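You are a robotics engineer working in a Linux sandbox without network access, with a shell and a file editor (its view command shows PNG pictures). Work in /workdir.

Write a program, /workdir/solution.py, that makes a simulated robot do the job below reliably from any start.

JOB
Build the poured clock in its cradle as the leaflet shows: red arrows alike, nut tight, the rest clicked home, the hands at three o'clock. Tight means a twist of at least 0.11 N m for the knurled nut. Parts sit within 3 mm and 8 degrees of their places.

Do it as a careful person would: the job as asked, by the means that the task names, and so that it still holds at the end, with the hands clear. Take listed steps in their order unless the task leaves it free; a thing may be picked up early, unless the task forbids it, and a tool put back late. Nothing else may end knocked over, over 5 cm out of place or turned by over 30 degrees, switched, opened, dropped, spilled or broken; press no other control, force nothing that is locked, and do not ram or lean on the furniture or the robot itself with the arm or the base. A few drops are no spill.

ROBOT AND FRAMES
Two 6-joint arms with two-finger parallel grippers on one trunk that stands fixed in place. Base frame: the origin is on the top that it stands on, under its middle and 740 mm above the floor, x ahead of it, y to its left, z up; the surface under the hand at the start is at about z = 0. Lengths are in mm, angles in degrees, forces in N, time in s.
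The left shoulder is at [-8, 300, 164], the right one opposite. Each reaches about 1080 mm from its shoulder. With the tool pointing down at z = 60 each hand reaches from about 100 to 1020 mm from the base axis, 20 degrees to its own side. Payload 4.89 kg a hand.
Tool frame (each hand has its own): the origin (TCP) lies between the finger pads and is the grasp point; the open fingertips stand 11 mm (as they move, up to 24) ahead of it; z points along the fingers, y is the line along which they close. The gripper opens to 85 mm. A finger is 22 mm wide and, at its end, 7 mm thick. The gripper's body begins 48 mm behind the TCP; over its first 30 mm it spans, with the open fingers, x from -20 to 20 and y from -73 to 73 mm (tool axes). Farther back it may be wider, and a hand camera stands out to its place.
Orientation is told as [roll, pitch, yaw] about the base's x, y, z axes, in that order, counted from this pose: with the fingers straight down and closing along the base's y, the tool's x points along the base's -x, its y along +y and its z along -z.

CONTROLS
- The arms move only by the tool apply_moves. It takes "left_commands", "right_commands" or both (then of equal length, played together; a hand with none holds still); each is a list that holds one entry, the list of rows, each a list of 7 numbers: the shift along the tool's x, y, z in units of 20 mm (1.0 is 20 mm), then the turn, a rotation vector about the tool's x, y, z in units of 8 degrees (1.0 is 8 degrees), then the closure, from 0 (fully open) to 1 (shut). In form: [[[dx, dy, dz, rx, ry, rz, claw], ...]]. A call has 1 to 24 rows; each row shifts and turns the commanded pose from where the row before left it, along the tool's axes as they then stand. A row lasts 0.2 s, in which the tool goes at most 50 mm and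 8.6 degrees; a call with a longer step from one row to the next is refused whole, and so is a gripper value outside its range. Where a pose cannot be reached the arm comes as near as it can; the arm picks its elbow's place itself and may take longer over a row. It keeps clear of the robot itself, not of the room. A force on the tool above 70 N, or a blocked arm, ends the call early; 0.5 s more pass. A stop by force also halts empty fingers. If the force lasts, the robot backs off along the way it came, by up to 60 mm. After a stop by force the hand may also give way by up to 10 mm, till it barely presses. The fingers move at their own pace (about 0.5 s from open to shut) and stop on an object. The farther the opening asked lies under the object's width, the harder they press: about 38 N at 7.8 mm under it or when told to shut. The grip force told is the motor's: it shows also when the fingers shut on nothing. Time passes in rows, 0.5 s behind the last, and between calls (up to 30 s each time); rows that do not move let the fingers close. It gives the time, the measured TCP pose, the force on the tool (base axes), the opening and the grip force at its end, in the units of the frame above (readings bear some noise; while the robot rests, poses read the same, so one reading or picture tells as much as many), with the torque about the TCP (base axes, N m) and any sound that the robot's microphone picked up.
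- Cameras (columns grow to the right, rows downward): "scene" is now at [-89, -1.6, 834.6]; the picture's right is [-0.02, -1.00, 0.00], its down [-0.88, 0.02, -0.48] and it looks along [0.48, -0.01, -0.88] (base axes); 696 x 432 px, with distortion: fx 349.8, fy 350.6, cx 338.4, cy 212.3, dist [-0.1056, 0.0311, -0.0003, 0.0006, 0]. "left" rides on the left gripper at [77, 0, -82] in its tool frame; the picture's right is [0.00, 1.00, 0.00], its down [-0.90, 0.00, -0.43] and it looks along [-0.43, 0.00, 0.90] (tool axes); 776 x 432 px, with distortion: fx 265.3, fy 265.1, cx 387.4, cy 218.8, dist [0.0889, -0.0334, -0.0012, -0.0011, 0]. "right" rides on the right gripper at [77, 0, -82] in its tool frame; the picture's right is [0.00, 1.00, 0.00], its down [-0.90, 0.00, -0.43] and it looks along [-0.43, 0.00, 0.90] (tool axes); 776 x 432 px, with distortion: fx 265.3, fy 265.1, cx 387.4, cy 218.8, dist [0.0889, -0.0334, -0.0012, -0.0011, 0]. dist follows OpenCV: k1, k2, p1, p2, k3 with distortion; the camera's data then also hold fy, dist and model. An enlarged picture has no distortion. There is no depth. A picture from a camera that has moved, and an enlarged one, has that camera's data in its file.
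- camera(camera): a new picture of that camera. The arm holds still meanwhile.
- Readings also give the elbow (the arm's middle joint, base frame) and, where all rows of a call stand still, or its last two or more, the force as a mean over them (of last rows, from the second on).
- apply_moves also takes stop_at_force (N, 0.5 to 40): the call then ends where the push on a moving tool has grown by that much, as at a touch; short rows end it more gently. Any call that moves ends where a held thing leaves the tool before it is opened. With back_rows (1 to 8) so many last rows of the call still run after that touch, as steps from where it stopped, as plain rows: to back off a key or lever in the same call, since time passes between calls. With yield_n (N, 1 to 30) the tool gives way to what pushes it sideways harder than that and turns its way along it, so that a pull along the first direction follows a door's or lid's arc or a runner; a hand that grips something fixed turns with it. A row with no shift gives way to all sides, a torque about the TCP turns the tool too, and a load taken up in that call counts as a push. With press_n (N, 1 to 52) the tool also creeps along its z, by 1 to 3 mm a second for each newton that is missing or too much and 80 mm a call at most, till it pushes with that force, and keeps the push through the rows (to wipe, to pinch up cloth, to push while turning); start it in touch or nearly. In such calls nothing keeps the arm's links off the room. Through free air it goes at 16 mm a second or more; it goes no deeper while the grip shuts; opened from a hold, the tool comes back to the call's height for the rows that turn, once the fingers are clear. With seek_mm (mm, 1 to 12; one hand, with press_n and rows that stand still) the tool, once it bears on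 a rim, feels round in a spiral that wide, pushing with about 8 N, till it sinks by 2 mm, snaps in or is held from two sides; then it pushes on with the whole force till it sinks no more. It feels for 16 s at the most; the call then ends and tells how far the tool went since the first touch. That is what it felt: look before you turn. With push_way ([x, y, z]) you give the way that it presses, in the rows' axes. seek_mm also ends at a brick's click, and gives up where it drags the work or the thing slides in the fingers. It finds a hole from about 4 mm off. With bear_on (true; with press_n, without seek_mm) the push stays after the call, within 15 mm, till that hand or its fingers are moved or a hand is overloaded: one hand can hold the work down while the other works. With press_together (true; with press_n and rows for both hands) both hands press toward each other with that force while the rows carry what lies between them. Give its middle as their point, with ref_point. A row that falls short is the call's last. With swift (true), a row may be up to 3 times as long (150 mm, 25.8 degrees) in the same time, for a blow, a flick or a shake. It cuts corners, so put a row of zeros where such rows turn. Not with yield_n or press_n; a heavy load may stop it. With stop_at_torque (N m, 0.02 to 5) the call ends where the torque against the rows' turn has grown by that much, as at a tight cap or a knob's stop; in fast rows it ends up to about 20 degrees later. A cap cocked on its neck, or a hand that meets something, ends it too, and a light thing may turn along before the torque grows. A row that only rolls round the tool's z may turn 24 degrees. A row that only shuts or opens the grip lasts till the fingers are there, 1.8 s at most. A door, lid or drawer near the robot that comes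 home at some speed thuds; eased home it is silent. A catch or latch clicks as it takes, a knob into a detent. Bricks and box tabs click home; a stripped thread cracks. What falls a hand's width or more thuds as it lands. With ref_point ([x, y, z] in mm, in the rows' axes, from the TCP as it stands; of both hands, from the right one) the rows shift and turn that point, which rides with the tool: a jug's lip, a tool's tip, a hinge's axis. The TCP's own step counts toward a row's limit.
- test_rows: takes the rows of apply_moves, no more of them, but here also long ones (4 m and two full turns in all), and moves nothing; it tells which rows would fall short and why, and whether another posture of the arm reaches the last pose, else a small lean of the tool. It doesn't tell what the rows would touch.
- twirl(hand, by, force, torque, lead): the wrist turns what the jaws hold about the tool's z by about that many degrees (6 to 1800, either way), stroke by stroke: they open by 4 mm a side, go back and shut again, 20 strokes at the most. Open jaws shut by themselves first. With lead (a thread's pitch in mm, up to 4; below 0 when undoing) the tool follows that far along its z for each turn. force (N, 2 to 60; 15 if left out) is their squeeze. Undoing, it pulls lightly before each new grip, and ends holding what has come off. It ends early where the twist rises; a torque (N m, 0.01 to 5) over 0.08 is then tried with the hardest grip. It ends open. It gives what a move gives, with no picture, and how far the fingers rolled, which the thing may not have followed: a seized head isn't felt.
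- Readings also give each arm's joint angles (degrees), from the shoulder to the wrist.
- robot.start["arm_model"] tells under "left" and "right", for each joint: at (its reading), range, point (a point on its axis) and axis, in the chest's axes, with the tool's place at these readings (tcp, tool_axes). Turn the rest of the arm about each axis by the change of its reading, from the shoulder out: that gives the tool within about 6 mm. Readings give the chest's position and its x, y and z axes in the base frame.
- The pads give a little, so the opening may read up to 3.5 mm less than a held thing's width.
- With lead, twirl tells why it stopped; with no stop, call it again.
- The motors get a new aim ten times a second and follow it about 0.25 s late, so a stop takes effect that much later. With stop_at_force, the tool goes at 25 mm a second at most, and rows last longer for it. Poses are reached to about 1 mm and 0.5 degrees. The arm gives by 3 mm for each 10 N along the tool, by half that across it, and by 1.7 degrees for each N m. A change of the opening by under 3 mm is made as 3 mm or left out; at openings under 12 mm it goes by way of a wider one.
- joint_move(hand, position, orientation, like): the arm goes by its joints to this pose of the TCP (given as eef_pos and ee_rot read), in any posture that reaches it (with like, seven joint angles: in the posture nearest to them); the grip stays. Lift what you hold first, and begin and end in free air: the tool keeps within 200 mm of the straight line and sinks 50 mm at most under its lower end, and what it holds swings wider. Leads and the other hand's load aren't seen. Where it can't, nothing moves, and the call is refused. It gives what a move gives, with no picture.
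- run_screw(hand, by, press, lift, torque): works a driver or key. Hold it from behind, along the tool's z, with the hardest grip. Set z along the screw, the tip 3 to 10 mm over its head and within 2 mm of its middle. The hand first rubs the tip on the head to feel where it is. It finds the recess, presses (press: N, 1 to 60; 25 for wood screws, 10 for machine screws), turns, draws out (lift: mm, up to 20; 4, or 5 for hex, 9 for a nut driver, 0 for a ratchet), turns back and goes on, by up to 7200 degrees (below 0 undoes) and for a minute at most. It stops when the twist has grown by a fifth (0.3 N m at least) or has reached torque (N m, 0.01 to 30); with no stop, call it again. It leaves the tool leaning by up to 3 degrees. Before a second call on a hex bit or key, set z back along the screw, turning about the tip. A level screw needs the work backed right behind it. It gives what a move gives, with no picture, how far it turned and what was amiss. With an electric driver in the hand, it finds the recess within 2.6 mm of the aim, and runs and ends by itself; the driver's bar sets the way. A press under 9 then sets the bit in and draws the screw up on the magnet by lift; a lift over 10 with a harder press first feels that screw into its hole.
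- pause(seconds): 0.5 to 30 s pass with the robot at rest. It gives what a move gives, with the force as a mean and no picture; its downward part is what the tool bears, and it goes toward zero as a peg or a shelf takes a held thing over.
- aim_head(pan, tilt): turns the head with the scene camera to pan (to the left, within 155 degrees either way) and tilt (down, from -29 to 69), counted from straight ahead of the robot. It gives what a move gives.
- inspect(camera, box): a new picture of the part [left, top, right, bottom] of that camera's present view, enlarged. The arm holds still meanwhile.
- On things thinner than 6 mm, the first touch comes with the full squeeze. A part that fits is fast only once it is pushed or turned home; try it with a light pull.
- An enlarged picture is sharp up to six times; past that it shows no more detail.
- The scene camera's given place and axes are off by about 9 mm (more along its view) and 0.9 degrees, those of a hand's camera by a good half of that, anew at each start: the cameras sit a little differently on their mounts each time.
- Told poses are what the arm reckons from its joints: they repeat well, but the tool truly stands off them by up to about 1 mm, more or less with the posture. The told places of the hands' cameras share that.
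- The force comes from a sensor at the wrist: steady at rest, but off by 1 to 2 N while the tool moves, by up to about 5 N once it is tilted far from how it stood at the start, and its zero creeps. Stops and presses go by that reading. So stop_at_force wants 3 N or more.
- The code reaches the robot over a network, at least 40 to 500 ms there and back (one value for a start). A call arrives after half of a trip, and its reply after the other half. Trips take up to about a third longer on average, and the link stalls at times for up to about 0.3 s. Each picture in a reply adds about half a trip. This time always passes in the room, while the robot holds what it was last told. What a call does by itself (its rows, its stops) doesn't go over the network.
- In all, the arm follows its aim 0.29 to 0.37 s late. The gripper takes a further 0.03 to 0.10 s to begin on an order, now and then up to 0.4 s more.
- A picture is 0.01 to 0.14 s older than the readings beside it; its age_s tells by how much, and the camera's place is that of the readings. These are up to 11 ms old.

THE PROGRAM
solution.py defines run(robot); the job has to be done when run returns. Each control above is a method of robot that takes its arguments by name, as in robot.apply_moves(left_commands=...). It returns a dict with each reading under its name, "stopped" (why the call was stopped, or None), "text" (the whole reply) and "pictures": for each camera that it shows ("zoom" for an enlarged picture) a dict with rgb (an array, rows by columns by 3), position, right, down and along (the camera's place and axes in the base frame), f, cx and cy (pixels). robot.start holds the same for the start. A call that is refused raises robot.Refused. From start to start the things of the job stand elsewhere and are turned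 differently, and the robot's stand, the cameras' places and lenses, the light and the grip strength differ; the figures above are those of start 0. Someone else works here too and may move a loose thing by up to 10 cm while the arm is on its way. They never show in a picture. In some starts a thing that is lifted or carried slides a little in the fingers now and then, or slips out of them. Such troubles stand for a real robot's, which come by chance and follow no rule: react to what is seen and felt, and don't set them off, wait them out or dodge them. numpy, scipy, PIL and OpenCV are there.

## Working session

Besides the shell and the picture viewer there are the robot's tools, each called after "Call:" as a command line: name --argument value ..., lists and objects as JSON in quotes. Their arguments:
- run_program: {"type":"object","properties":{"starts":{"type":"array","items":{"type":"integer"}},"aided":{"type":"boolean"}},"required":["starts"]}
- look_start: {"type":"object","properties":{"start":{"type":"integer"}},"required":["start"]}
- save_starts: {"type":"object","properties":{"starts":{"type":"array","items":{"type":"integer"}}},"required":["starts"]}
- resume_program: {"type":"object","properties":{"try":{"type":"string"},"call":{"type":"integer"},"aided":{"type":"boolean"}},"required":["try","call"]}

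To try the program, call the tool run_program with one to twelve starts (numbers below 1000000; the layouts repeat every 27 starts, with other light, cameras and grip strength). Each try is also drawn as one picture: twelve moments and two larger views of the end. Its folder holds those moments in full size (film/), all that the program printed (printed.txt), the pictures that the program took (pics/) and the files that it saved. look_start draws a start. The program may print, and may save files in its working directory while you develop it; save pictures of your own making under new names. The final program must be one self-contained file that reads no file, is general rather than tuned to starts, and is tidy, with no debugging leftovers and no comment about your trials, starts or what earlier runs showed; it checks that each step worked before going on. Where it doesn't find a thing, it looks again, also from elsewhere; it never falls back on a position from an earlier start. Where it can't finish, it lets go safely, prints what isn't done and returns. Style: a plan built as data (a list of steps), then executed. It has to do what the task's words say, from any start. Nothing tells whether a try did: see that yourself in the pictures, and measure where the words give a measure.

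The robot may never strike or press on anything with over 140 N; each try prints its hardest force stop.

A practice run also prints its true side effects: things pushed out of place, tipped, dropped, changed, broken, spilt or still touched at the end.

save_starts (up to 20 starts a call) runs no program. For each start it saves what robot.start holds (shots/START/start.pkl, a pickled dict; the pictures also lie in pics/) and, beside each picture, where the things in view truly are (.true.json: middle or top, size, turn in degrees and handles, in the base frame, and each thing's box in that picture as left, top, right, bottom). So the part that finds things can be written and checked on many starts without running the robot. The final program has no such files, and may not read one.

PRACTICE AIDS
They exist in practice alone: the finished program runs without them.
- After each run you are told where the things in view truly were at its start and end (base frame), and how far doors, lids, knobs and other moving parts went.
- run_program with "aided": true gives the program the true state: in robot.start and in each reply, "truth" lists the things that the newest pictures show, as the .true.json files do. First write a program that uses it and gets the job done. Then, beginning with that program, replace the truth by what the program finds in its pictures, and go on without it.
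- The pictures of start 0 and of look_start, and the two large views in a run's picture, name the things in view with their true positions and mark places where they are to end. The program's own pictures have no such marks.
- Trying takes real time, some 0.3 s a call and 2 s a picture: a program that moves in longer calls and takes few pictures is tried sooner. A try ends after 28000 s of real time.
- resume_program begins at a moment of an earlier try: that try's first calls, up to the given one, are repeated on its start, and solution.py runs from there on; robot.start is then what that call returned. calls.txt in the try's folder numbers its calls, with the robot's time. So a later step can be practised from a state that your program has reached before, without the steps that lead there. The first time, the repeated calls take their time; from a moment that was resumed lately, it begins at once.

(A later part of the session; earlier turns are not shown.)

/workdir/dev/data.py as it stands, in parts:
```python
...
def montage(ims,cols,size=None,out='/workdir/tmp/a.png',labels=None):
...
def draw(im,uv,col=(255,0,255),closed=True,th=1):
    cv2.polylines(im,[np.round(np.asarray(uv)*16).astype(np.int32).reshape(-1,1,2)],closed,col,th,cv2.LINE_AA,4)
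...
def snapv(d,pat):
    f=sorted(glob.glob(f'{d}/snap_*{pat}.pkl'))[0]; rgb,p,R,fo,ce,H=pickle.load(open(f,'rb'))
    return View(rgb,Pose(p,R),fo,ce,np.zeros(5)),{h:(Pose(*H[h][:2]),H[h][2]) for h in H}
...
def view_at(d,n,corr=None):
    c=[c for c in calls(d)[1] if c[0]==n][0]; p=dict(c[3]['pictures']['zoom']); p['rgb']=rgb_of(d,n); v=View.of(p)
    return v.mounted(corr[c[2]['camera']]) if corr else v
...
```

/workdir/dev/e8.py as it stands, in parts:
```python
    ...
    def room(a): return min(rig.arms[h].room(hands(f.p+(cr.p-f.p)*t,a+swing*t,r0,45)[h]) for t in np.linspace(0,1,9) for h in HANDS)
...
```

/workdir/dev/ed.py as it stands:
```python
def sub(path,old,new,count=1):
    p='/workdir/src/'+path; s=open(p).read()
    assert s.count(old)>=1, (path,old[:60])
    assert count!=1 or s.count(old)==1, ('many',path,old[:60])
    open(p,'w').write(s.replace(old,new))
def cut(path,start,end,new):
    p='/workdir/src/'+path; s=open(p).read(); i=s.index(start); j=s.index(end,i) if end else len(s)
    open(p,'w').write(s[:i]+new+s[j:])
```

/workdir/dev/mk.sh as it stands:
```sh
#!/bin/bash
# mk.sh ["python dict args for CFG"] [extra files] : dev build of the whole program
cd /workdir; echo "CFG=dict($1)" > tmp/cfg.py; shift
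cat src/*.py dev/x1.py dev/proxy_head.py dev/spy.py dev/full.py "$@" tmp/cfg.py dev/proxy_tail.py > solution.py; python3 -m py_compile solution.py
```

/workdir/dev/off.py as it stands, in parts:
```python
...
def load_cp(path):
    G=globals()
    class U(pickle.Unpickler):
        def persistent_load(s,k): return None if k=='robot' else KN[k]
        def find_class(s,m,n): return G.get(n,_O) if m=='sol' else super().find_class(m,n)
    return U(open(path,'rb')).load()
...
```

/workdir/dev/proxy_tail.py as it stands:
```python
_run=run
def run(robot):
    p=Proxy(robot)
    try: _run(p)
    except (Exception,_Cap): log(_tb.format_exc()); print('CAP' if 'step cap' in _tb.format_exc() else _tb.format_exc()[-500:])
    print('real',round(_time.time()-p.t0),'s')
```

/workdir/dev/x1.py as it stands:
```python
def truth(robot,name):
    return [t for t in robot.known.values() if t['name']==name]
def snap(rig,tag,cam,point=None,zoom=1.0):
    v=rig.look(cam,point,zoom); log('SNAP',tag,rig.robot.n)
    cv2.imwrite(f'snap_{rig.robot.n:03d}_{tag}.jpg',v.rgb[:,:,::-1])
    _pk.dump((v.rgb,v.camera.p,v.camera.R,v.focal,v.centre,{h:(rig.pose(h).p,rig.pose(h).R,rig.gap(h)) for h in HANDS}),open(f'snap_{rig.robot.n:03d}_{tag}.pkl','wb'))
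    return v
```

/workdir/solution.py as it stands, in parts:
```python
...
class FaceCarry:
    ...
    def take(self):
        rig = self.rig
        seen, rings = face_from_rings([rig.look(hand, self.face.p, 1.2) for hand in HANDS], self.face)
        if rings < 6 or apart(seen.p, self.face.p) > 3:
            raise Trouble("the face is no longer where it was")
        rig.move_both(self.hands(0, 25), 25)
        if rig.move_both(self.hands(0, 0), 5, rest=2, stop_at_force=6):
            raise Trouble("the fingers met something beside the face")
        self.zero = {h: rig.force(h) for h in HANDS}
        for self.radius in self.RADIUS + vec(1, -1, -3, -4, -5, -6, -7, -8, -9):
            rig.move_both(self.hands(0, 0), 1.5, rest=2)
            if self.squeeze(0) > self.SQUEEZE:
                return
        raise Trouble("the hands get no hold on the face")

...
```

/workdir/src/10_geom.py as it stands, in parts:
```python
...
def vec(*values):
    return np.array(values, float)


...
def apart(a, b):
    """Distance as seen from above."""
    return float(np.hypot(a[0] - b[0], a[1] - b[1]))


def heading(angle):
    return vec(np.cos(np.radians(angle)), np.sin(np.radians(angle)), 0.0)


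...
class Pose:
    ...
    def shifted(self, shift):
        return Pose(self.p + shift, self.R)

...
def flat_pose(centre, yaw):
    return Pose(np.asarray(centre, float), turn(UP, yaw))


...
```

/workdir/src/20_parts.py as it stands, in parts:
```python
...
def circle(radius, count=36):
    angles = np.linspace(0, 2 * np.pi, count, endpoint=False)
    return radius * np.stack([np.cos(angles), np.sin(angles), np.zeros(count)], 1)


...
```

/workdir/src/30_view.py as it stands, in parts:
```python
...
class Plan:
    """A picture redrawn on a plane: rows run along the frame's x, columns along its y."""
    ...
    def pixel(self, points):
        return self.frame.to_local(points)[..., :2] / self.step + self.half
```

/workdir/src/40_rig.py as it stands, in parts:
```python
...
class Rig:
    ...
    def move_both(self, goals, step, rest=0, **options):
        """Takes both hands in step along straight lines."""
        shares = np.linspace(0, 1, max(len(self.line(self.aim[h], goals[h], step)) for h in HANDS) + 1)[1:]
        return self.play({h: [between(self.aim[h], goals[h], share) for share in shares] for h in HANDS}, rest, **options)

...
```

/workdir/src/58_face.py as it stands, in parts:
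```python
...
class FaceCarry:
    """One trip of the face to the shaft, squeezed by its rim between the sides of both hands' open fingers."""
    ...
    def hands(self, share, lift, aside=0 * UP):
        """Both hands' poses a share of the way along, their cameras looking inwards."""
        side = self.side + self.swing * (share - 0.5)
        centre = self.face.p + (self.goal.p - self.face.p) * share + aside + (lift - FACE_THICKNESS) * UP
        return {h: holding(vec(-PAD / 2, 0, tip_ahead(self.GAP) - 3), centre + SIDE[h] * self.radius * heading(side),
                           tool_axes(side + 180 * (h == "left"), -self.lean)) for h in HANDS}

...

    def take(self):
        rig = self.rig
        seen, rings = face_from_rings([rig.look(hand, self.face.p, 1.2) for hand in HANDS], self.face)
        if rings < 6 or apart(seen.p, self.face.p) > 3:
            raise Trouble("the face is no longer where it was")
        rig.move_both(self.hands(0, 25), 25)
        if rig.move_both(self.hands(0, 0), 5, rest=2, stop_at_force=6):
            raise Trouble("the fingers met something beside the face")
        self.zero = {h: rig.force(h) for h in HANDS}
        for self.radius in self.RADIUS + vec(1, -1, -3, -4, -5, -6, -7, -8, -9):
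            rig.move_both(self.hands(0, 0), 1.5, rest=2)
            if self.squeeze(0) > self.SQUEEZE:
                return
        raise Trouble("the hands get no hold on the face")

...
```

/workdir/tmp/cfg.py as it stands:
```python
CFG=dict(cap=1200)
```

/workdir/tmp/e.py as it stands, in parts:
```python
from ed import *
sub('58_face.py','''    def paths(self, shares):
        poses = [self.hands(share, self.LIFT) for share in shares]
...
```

View /workdir/runs/033_start78/film.png

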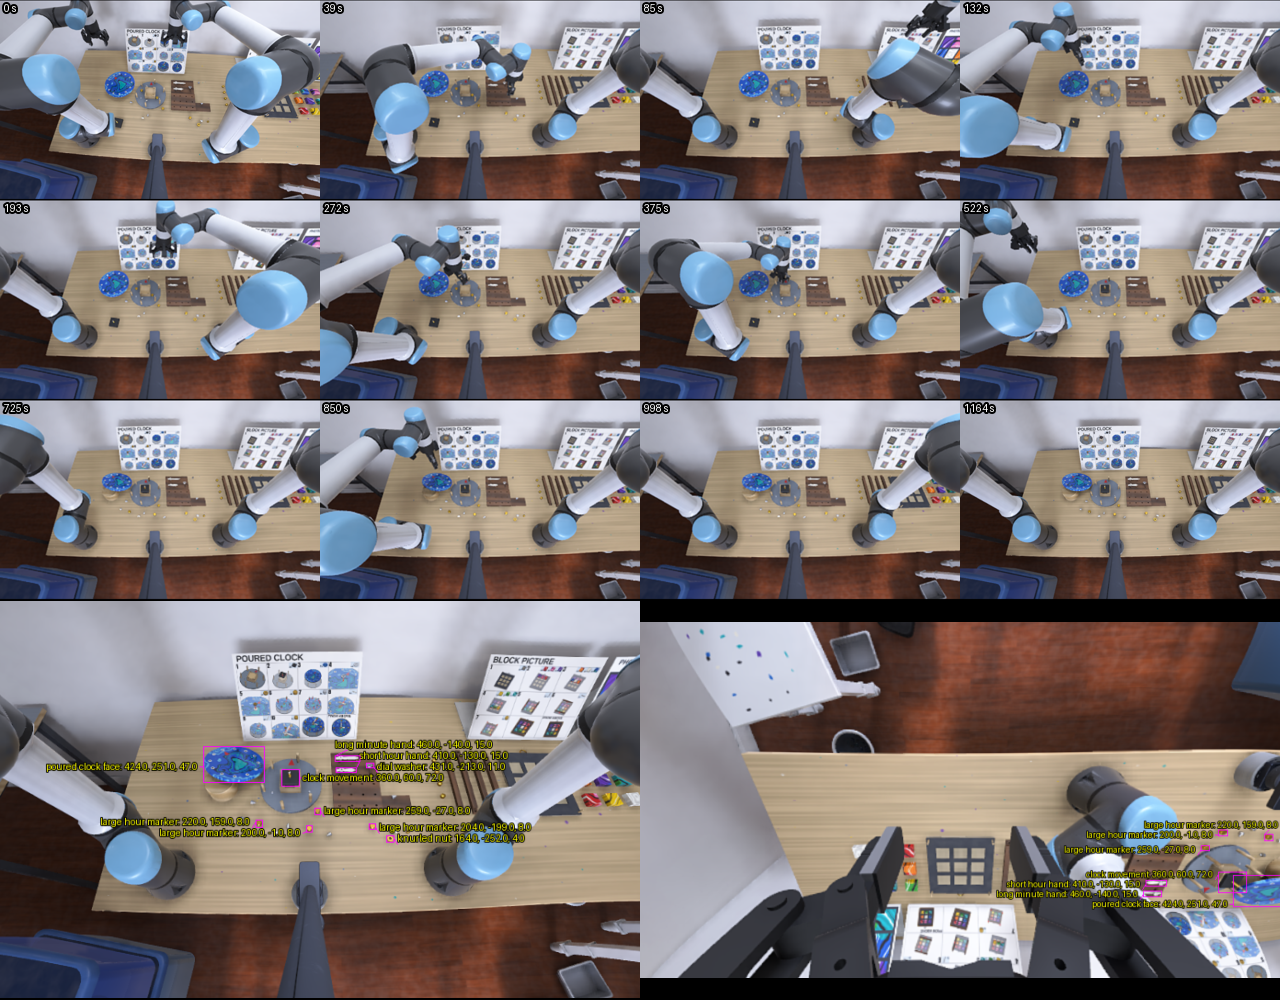

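```bash
cd /workdir && sed -n 1,66p src/30_view.py; cat dev/off.py; cat > tmp/x.py <<'EOF'
from off import *
d='/workdir/runs/048_start137'
b=load_cp(d+'/cp_294.pkl'); b=b[0] if isinstance(b,tuple) else b
ims=[]
for n in (336,339,342,345):
    v=view_at(d,n,b.rig.correction)
    pl=Plan(v,flat_pose(vec(316,359,60),0),(130,130),0.6)
    im=np.clip(pl.rgb,0,255).astype(np.uint8).copy()
    draw(im,pl.pixel(vec(316,359,60)+circle(100,60))[:,::-1]); draw(im,pl.pixel(vec(316,359,60)+circle(2,10))[:,::-1]); draw(im,pl.pixel(vec(316,359,60)+circle(50,60))[:,::-1])
    ims.append(im)
montage(ims,2)
EOF
dev/py ../tmp/x.py
```

```text
# ---------------------------------------------------------------- pictures

@dataclass
class View:
    """A picture with its camera; the camera's axes are right, down and along."""

    rgb: np.ndarray
    camera: Pose
    focal: np.ndarray
    centre: np.ndarray
    dist: np.ndarray

    @classmethod
    def of(cls, picture):
        axes = Rotation.from_matrix(np.array([picture[k] for k in ("right", "down", "along")]).T).as_matrix()
        return cls(np.asarray(picture["rgb"]), Pose(np.array(picture["position"], float), axes),
                   vec(picture["f"], picture.get("fy", picture["f"])), vec(picture["cx"], picture["cy"]),
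                   np.array(picture.get("dist", np.zeros(5)), float))

    def mounted(self, correction):
        return replace(self, camera=Pose(self.camera.to_base(correction.p), self.camera.R @ correction.R))

    def project(self, points):
        local = self.camera.to_local(points)
        depth = np.maximum(local[..., 2], 1e-3)
        x, y = local[..., 0] / depth, local[..., 1] / depth
        if self.dist.any():
            k1, k2, p1, p2, k3 = self.dist
            r = np.minimum(x * x + y * y, 3.0)
            gain = 1 + r * (k1 + r * (k2 + r * k3))
            x, y = x * gain + 2 * p1 * x * y + p2 * (r + 2 * x * x), y * gain + p1 * (r + 2 * y * y) + 2 * p2 * x * y
        return np.stack([x, y], -1) * self.focal + self.centre

    def shows(self, points, margin=2):
        uv = self.project(points)
        return ((uv >= margin) & (uv <= vec(*self.rgb.shape[1::-1]) - 1 - margin)).all(-1)

    def on_level(self, point, z):
        """Where the line of sight through a point meets another height."""
        ray = point - self.camera.p
        return self.camera.p + ray * (z - self.camera.p[2]) / ray[..., 2:]

    def sample(self, points):
        uv = self.project(points).astype(np.float32)
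        return cv2.remap(self.rgb, uv[..., 0], uv[..., 1], cv2.INTER_LINEAR, borderMode=cv2.BORDER_REPLICATE)


class Plan:
    """A picture redrawn on a plane: rows run along the frame's x, columns along its y."""

    def __init__(self, view, frame, half, step):
        self.frame, self.step = frame, step
        self.half = np.round(np.broadcast_to(half, 2) / step).astype(int)
        rows, cols = np.mgrid[:2 * self.half[0] + 1, :2 * self.half[1] + 1]
        self.points = self.point(rows, cols)
        self.seen = view.shows(self.points)
        self.rgb = view.sample(self.points).astype(np.float32)

    def point(self, row, col):
        x, y = (row - self.half[0]) * self.step, (col - self.half[1]) * self.step
        return self.frame.to_base(np.stack([x, y, np.zeros_like(x)], -1))

    def pixel(self, points):
        return self.frame.to_local(points)[..., :2] / self.step + self.half


# offline planner harness
from data import *
import time
KN={k.name:k for k in SMALL_KINDS+POINTERS+[MOVEMENT]}
class _O:
    def __setstate__(s,d): s.__dict__.update(d)
def load_cp(path):
    G=globals()
    class U(pickle.Unpickler):
        def persistent_load(s,k): return None if k=='robot' else KN[k]
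        def find_class(s,m,n): return G.get(n,_O) if m=='sol' else super().find_class(m,n)
    return U(open(path,'rb')).load()
def last_cp(d): return max(glob.glob(d+'/cp_*.pkl'),key=lambda f:int(f.split('_')[-1][:-4]))
def rebuilt(d,path=None):
    b=load_cp(path or last_cp(d))[0]
    class R: start=calls(d)[0]
    rig=Rig(R); room=Room(b.room.rack,b.room.cradle,rig.arms.values()); room.face=b.room.face; room.things=b.room.things
    rig.aim={h:rig.lay_by[h][-1] for h in HANDS}
    return rig,room,Planner(rig,room),b
def fresh(path):
    """checkpoint with a room rebuilt by the current source"""
    b=load_cp(path if path.endswith('.pkl') else last_cp(path))[0]; o=b.room; rig=b.rig
    room=Room(o.rack,o.cradle,rig.arms.values())
    for k in ('face','things','fitted','leaflet','drying_block'): setattr(room,k,getattr(o,k))
    rig.aim={h:rig.lay_by[h][-1] for h in HANDS}; rig.tall=room.tall
    return rig,room,Planner(rig,room),b
class StubRobot:
    class Refused(Exception): pass
    def test_rows(s,**k): return {'text':'ok'}
```

View /workdir/tmp/a.png

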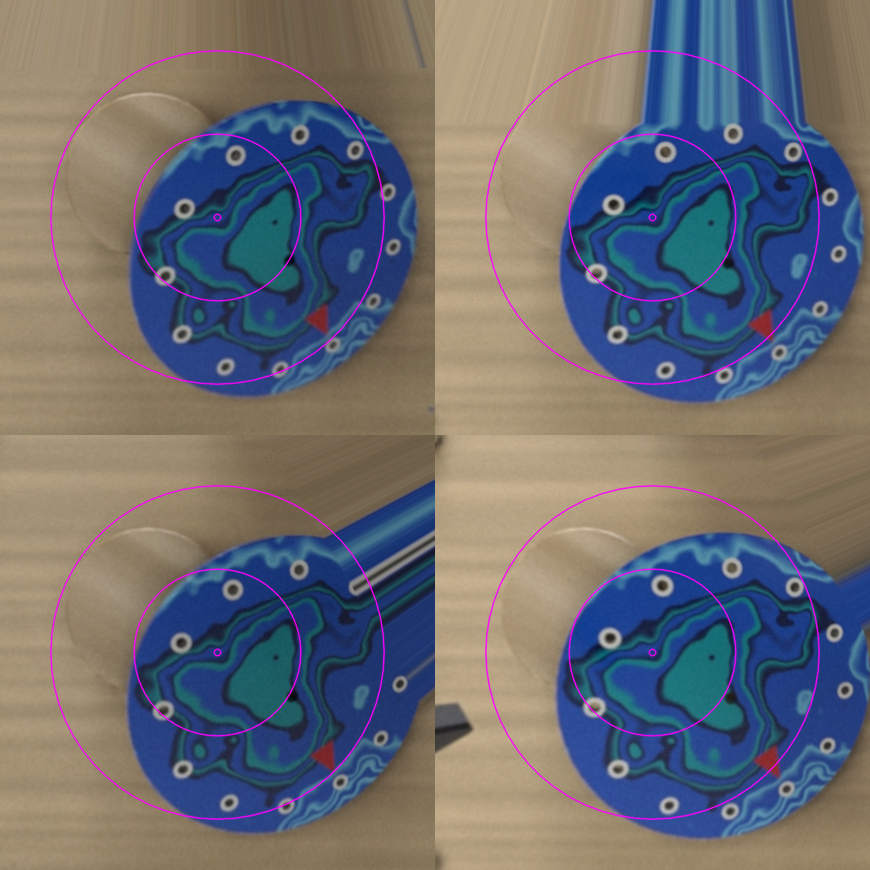

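```bash
cd /workdir && cat > tmp/x.py <<'EOF'
from ed import *
sub('58_face.py','''    def take(self):
        rig = self.rig
''','''    def take(self):
        """Closes the hands on the rim in one brisk stroke, as the face may lie on the very brink of its drying block."""
        rig = self.rig
''')
sub('58_face.py','''        for self.radius in self.RADIUS + vec(1, -1, -3, -4, -5, -6, -7, -8, -9):
            rig.move_both(self.hands(0, 0), 1.5, rest=2)
''','''        for self.radius in self.RADIUS - np.arange(5, 10):
            rig.move_both(self.hands(0, 0), 7, rest=3)
''')
EOF
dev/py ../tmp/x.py
cat > dev/bias.py <<'EOF'
_init=FaceCarry.__init__
def _biased(self,rig,room,goal):
    _init(self,rig,room,goal)
    if apart(room.face.p,goal.p)>50: self.face=self.face.shifted(CFG['bias']*heading(CFG['way']))
FaceCarry.__init__=_biased
EOF
dev/mk.sh "cap=700,stop=4,bias=2.0,way=58,resume='/workdir/runs/048_start137/cp_294.pkl'" dev/bias.py
```

```text
(no output)
```

Call:
resume_program --try "048_start137" --call 294

```text
start 137: the program ran to its end; ended at 569 s after 36 calls; force stops 0; side effects: none; picture: runs/049_start137/film.png
truly, at the start (base frame, mm): clock movement middle [249.0, 197.0, 28.0], turned -91.0 degrees; poured clock face middle [316.0, 359.0, 65.0], turned -62.0 degrees; dial washer middle [408.0, -221.0, 13.0], turned -86.0 degrees; knurled nut middle [123.0, -130.0, 4.0], turned -92.0 degrees; large hour marker middle [483.0, -3.0, 8.0], turned 167.0 degrees; large hour marker middle [147.0, -193.0, 8.0], turned -165.0 degrees; large hour marker middle [90.0, -77.0, 8.0], turned 69.0 degrees; large hour marker middle [258.0, -370.0, 8.0], turned -163.0 degrees; small hour marker middle [408.0, 97.0, 16.0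], turned -2.0 degrees; small hour marker middle [161.0, 46.0, 7.0], turned 57.0 degrees; small hour marker middle [404.0, -29.0, 15.0], turned -161.0 degrees; small hour marker middle [302.0, 44.0, 16.0], turned 164.0 degrees; small hour marker middle [218.0, -317.0, 7.0], turned -113.0 degrees; small hour marker middle [155.0, -16.0, 7.0], turned 59.0 degrees; small hour marker middle [468.0, 178.0, 7.0], turned -157.0 degrees; short hour hand middle [417.0, -137.0, 15.0], turned -89.0 degrees
truly, at the end (base frame, mm): clock movement middle [359.0, 61.0, 72.0], turned 0.0 degrees; poured clock face middle [359.0, 60.0, 65.0], turned -89.0 degrees; dial washer middle [408.0, -221.0, 13.0], turned -86.0 degrees; knurled nut middle [123.0, -130.0, 4.0], turned -92.0 degrees; large hour marker middle [483.0, -3.0, 8.0], turned 167.0 degrees; large hour marker middle [147.0, -193.0, 8.0], turned -165.0 degrees; large hour marker middle [90.0, -77.0, 8.0], turned 69.0 degrees; large hour marker middle [258.0, -370.0, 8.0], turned -163.0 degrees; small hour marker middle [161.0, 180.0, 7.0], turned -109.0 degrees; small hour marker middle [200.0, -5.0, 7.0], turned -78.0 degrees; small hour marker middle [198.0, -78.0, 6.0], turned 180.0 degrees; small hour marker middle [179.0, 124.0, 7.0], turned 90.0 degrees; small hour marker middle [468.0, 178.0, 7.0], turned -157.0 degrees; short hour hand middle [417.0, -137.0, 15.0], turned -89.0 degrees; long minute hand middle [454.0, -142.0, 15.0], turned -176.0 degrees; centre cap middle [403.0, -274.0, 5.0], turned -74.0 degrees
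1  DONE
real 60 s
```

```bash
cd /workdir; grep -E " L[0-9]+ .* R[0-9]+ " runs/049_start137/log.txt | cut -c1-200; sed -i 's/apart(seen.p, self.face.p) > 3/apart(seen.p, self.face.p) > 9/; s/bias=2.0/bias=4.0/' solution.py; grep -n "bias=" solution.py
```

```text
312 apply t=531.7  L2 p[310.2 474.7 101.3] r[-0.2 0.0 -87.3] F[0.9 0.6 0.7] g59.5/0 R2 p[322.1 246.5 100.5] r[-0.3 0.0 92.6] F[-0.3 0.1 0.1] g60.5/0 
313 apply t=533.8 {'stop_at_force': 6} L7 p[310.8 474.7 76.4] r[-0.2 0.0 -87.3] F[1.1 0.1 -0.1] g59.5/0 R7 p[322.0 246.5 76.3] r[-0.3 0.0 92.6] F[-0.8 0.3 0.2] g60.5/0 
314 apply t=535.6  L5 p[311.9 465.9 77.3] r[-0.2 0.7 -87.2] F[0.7 13.4 -0.2] g60.0/0 R5 p[321.4 255.7 75.8] r[-0.2 0.5 92.7] F[-1.5 -13.0 1.9] g60.8/1 
315 apply t=537.1  L4 p[312.1 465.8 77.6] r[-0.2 0.9 -87.2] F[0.2 17.9 0.2] g60.0/1 R4 p[321.6 255.7 75.7] r[-0.2 0.6 92.7] F[-1.9 -17.6 2.8] g60.8/1 
316 apply t=538.6  L4 p[311.9 465.6 90.7] r[-0.2 0.9 -87.1] F[0.9 17.5 -1.1] g60.0/1 R4 p[321.6 255.3 88.0] r[-0.2 0.8 92.7] F[-0.9 -17.3 -1.4] g60.8/1 
317 apply t=544.1  L24 p[399.0 157.8 125.9] r[-0.1 0.6 -112.8] F[6.7 15.8 -0.8] g60.0/0 R24 p[316.8 -35.7 123.9] r[-0.1 0.6 67.0] F[-6.8 -15.0 -0.7] g60.8/2 
318 apply t=545.6  L4 p[399.2 157.8 122.5] r[-0.1 0.6 -112.7] F[7.9 16.0 -0.8] g60.0/1 R4 p[317.1 -35.8 119.2] r[-0.1 0.7 67.1] F[-7.3 -15.6 -0.3] g60.8/1 
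319 apply t=547.4  L5 p[398.9 157.7 117.6] r[-0.1 0.6 -112.8] F[7.2 16.1 -1.2] g60.0/1 R5 p[316.5 -35.8 115.4] r[-0.1 0.7 67.0] F[-6.9 -15.3 -0.7] g60.8/2 
320 apply t=548.9  L4 p[399.3 157.6 113.1] r[-0.1 0.7 -112.8] F[7.5 16.4 -0.8] g60.0/1 R4 p[317.1 -36.0 111.0] r[-0.1 0.7 67.1] F[-7.8 -16.1 -0.3] g60.8/2 
321 apply t=550.4  L4 p[399.0 157.7 109.3] r[-0.1 0.6 -112.8] F[7.4 15.9 -0.8] g60.0/1 R4 p[316.8 -36.2 107.4] r[-0.1 0.7 67.0] F[-7.0 -15.8 -0.4] g60.8/2 
322 apply t=553.0 {'stop_at_force': 6} L9 p[399.5 157.8 78.2] r[-0.1 0.8 -112.9] F[1.5 2.6 -0.2] g59.5/0 R9 p[317.1 -36.4 75.8] r[-0.2 0.8 67.0] F[-1.3 -2.2 0.3] g60.5/0 stopped in row 9 (right hand):
323 apply t=555.1  L7 p[405.2 172.5 78.5] r[-0.1 0.6 -112.8] F[0.4 0.0 -0.1] g59.5/0 R7 p[311.0 -51.2 75.7] r[-0.1 0.7 67.0] F[-0.5 0.3 -0.4] g60.5/0 
324 apply t=556.9  L5 p[405.4 171.3 159.1] r[-0.1 0.6 -112.8] F[0.2 0.3 0.3] g59.5/0 R5 p[310.6 -49.9 156.1] r[-0.2 0.7 67.0] F[-1.0 -0.1 0.1] g60.5/0 
1170:        axes = np.linalg.eigh(np.cov(points.T, bias=True))[1].T
1996:    def picks(self, thing, holds, pitches, bias=lambda axes: 0, drawback=lambda hand, grip: 0):
2917:CFG=dict(cap=700,stop=4,bias=4.0,way=58,resume='/workdir/runs/048_start137/cp_294.pkl')
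```

Call:
resume_program --try "048_start137" --call 294

```text
start 137: the program ran to its end; ended at 572 s after 37 calls; force stops 0; side effects: none; picture: runs/050_start137/film.png
truly, at the start (base frame, mm): clock movement middle [249.0, 197.0, 28.0], turned -91.0 degrees; poured clock face middle [316.0, 359.0, 65.0], turned -62.0 degrees; dial washer middle [408.0, -221.0, 13.0], turned -86.0 degrees; knurled nut middle [123.0, -130.0, 4.0], turned -92.0 degrees; large hour marker middle [483.0, -3.0, 8.0], turned 167.0 degrees; large hour marker middle [147.0, -193.0, 8.0], turned -165.0 degrees; large hour marker middle [90.0, -77.0, 8.0], turned 69.0 degrees; large hour marker middle [258.0, -370.0, 8.0], turned -163.0 degrees; small hour marker middle [408.0, 97.0, 16.0], turned -2.0 degrees; small hour marker middle [161.0, 46.0, 7.0], turned 57.0 degrees; small hour marker middle [404.0, -29.0, 15.0], turned -161.0 degrees; small hour marker middle [302.0, 44.0, 16.0], turned 164.0 degrees; small hour marker middle [218.0, -317.0, 7.0], turned -113.0 degrees; small hour marker middle [155.0, -16.0, 7.0], turned 59.0 degrees; small hour marker middle [468.0, 178.0, 7.0], turned -157.0 degrees; short hour hand middle [417.0, -137.0, 15.0], turned -89.0 degrees
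truly, at the end (base frame, mm): clock movement middle [359.0, 60.0, 72.0], turned 0.0 degrees; poured clock face middle [359.0, 60.0, 65.0], turned -89.0 degrees; dial washer middle [408.0, -221.0, 13.0], turned -86.0 degrees; knurled nut middle [123.0, -130.0, 4.0], turned -92.0 degrees; large hour marker middle [483.0, -3.0, 8.0], turned 167.0 degrees; large hour marker middle [147.0, -193.0, 8.0], turned -165.0 degrees; large hour marker middle [90.0, -77.0, 8.0], turned 69.0 degrees; large hour marker middle [258.0, -370.0, 8.0], turned -163.0 degrees; small hour marker middle [161.0, 180.0, 7.0], turned -109.0 degrees; small hour marker middle [200.0, -5.0, 7.0], turned -78.0 degrees; small hour marker middle [198.0, -78.0, 6.0], turned 180.0 degrees; small hour marker middle [468.0, 178.0, 7.0], turned -157.0 degrees; short hour hand middle [417.0, -137.0, 15.0], turned -89.0 degrees; long minute hand middle [454.0, -142.0, 15.0], turned -176.0 degrees; centre cap middle [403.0, -274.0, 5.0], turned -74.0 degrees; leaflet middle [628.0, 123.0, 133.0], turned -85.0 degrees
1  DONE
real 71 s
```

```bash
cd /workdir && cat > dev/ends.py <<'EOF'
from data import *
ds=[d for d in sorted(glob.glob(f'/workdir/runs/{sys.argv[1]}_start*')) if glob.glob(d+'/snap_*end.pkl')]
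ims=[]
for d in ds:
    v,_=snapv(d,'end'); ims.append(v.rgb)
montage(ims,3,(426,240),labels=[d.split('start')[-1] for d in ds])
EOF
dev/py ends.py 048; dev/mk.sh "cap=1200"
```

```text
(no output)
```

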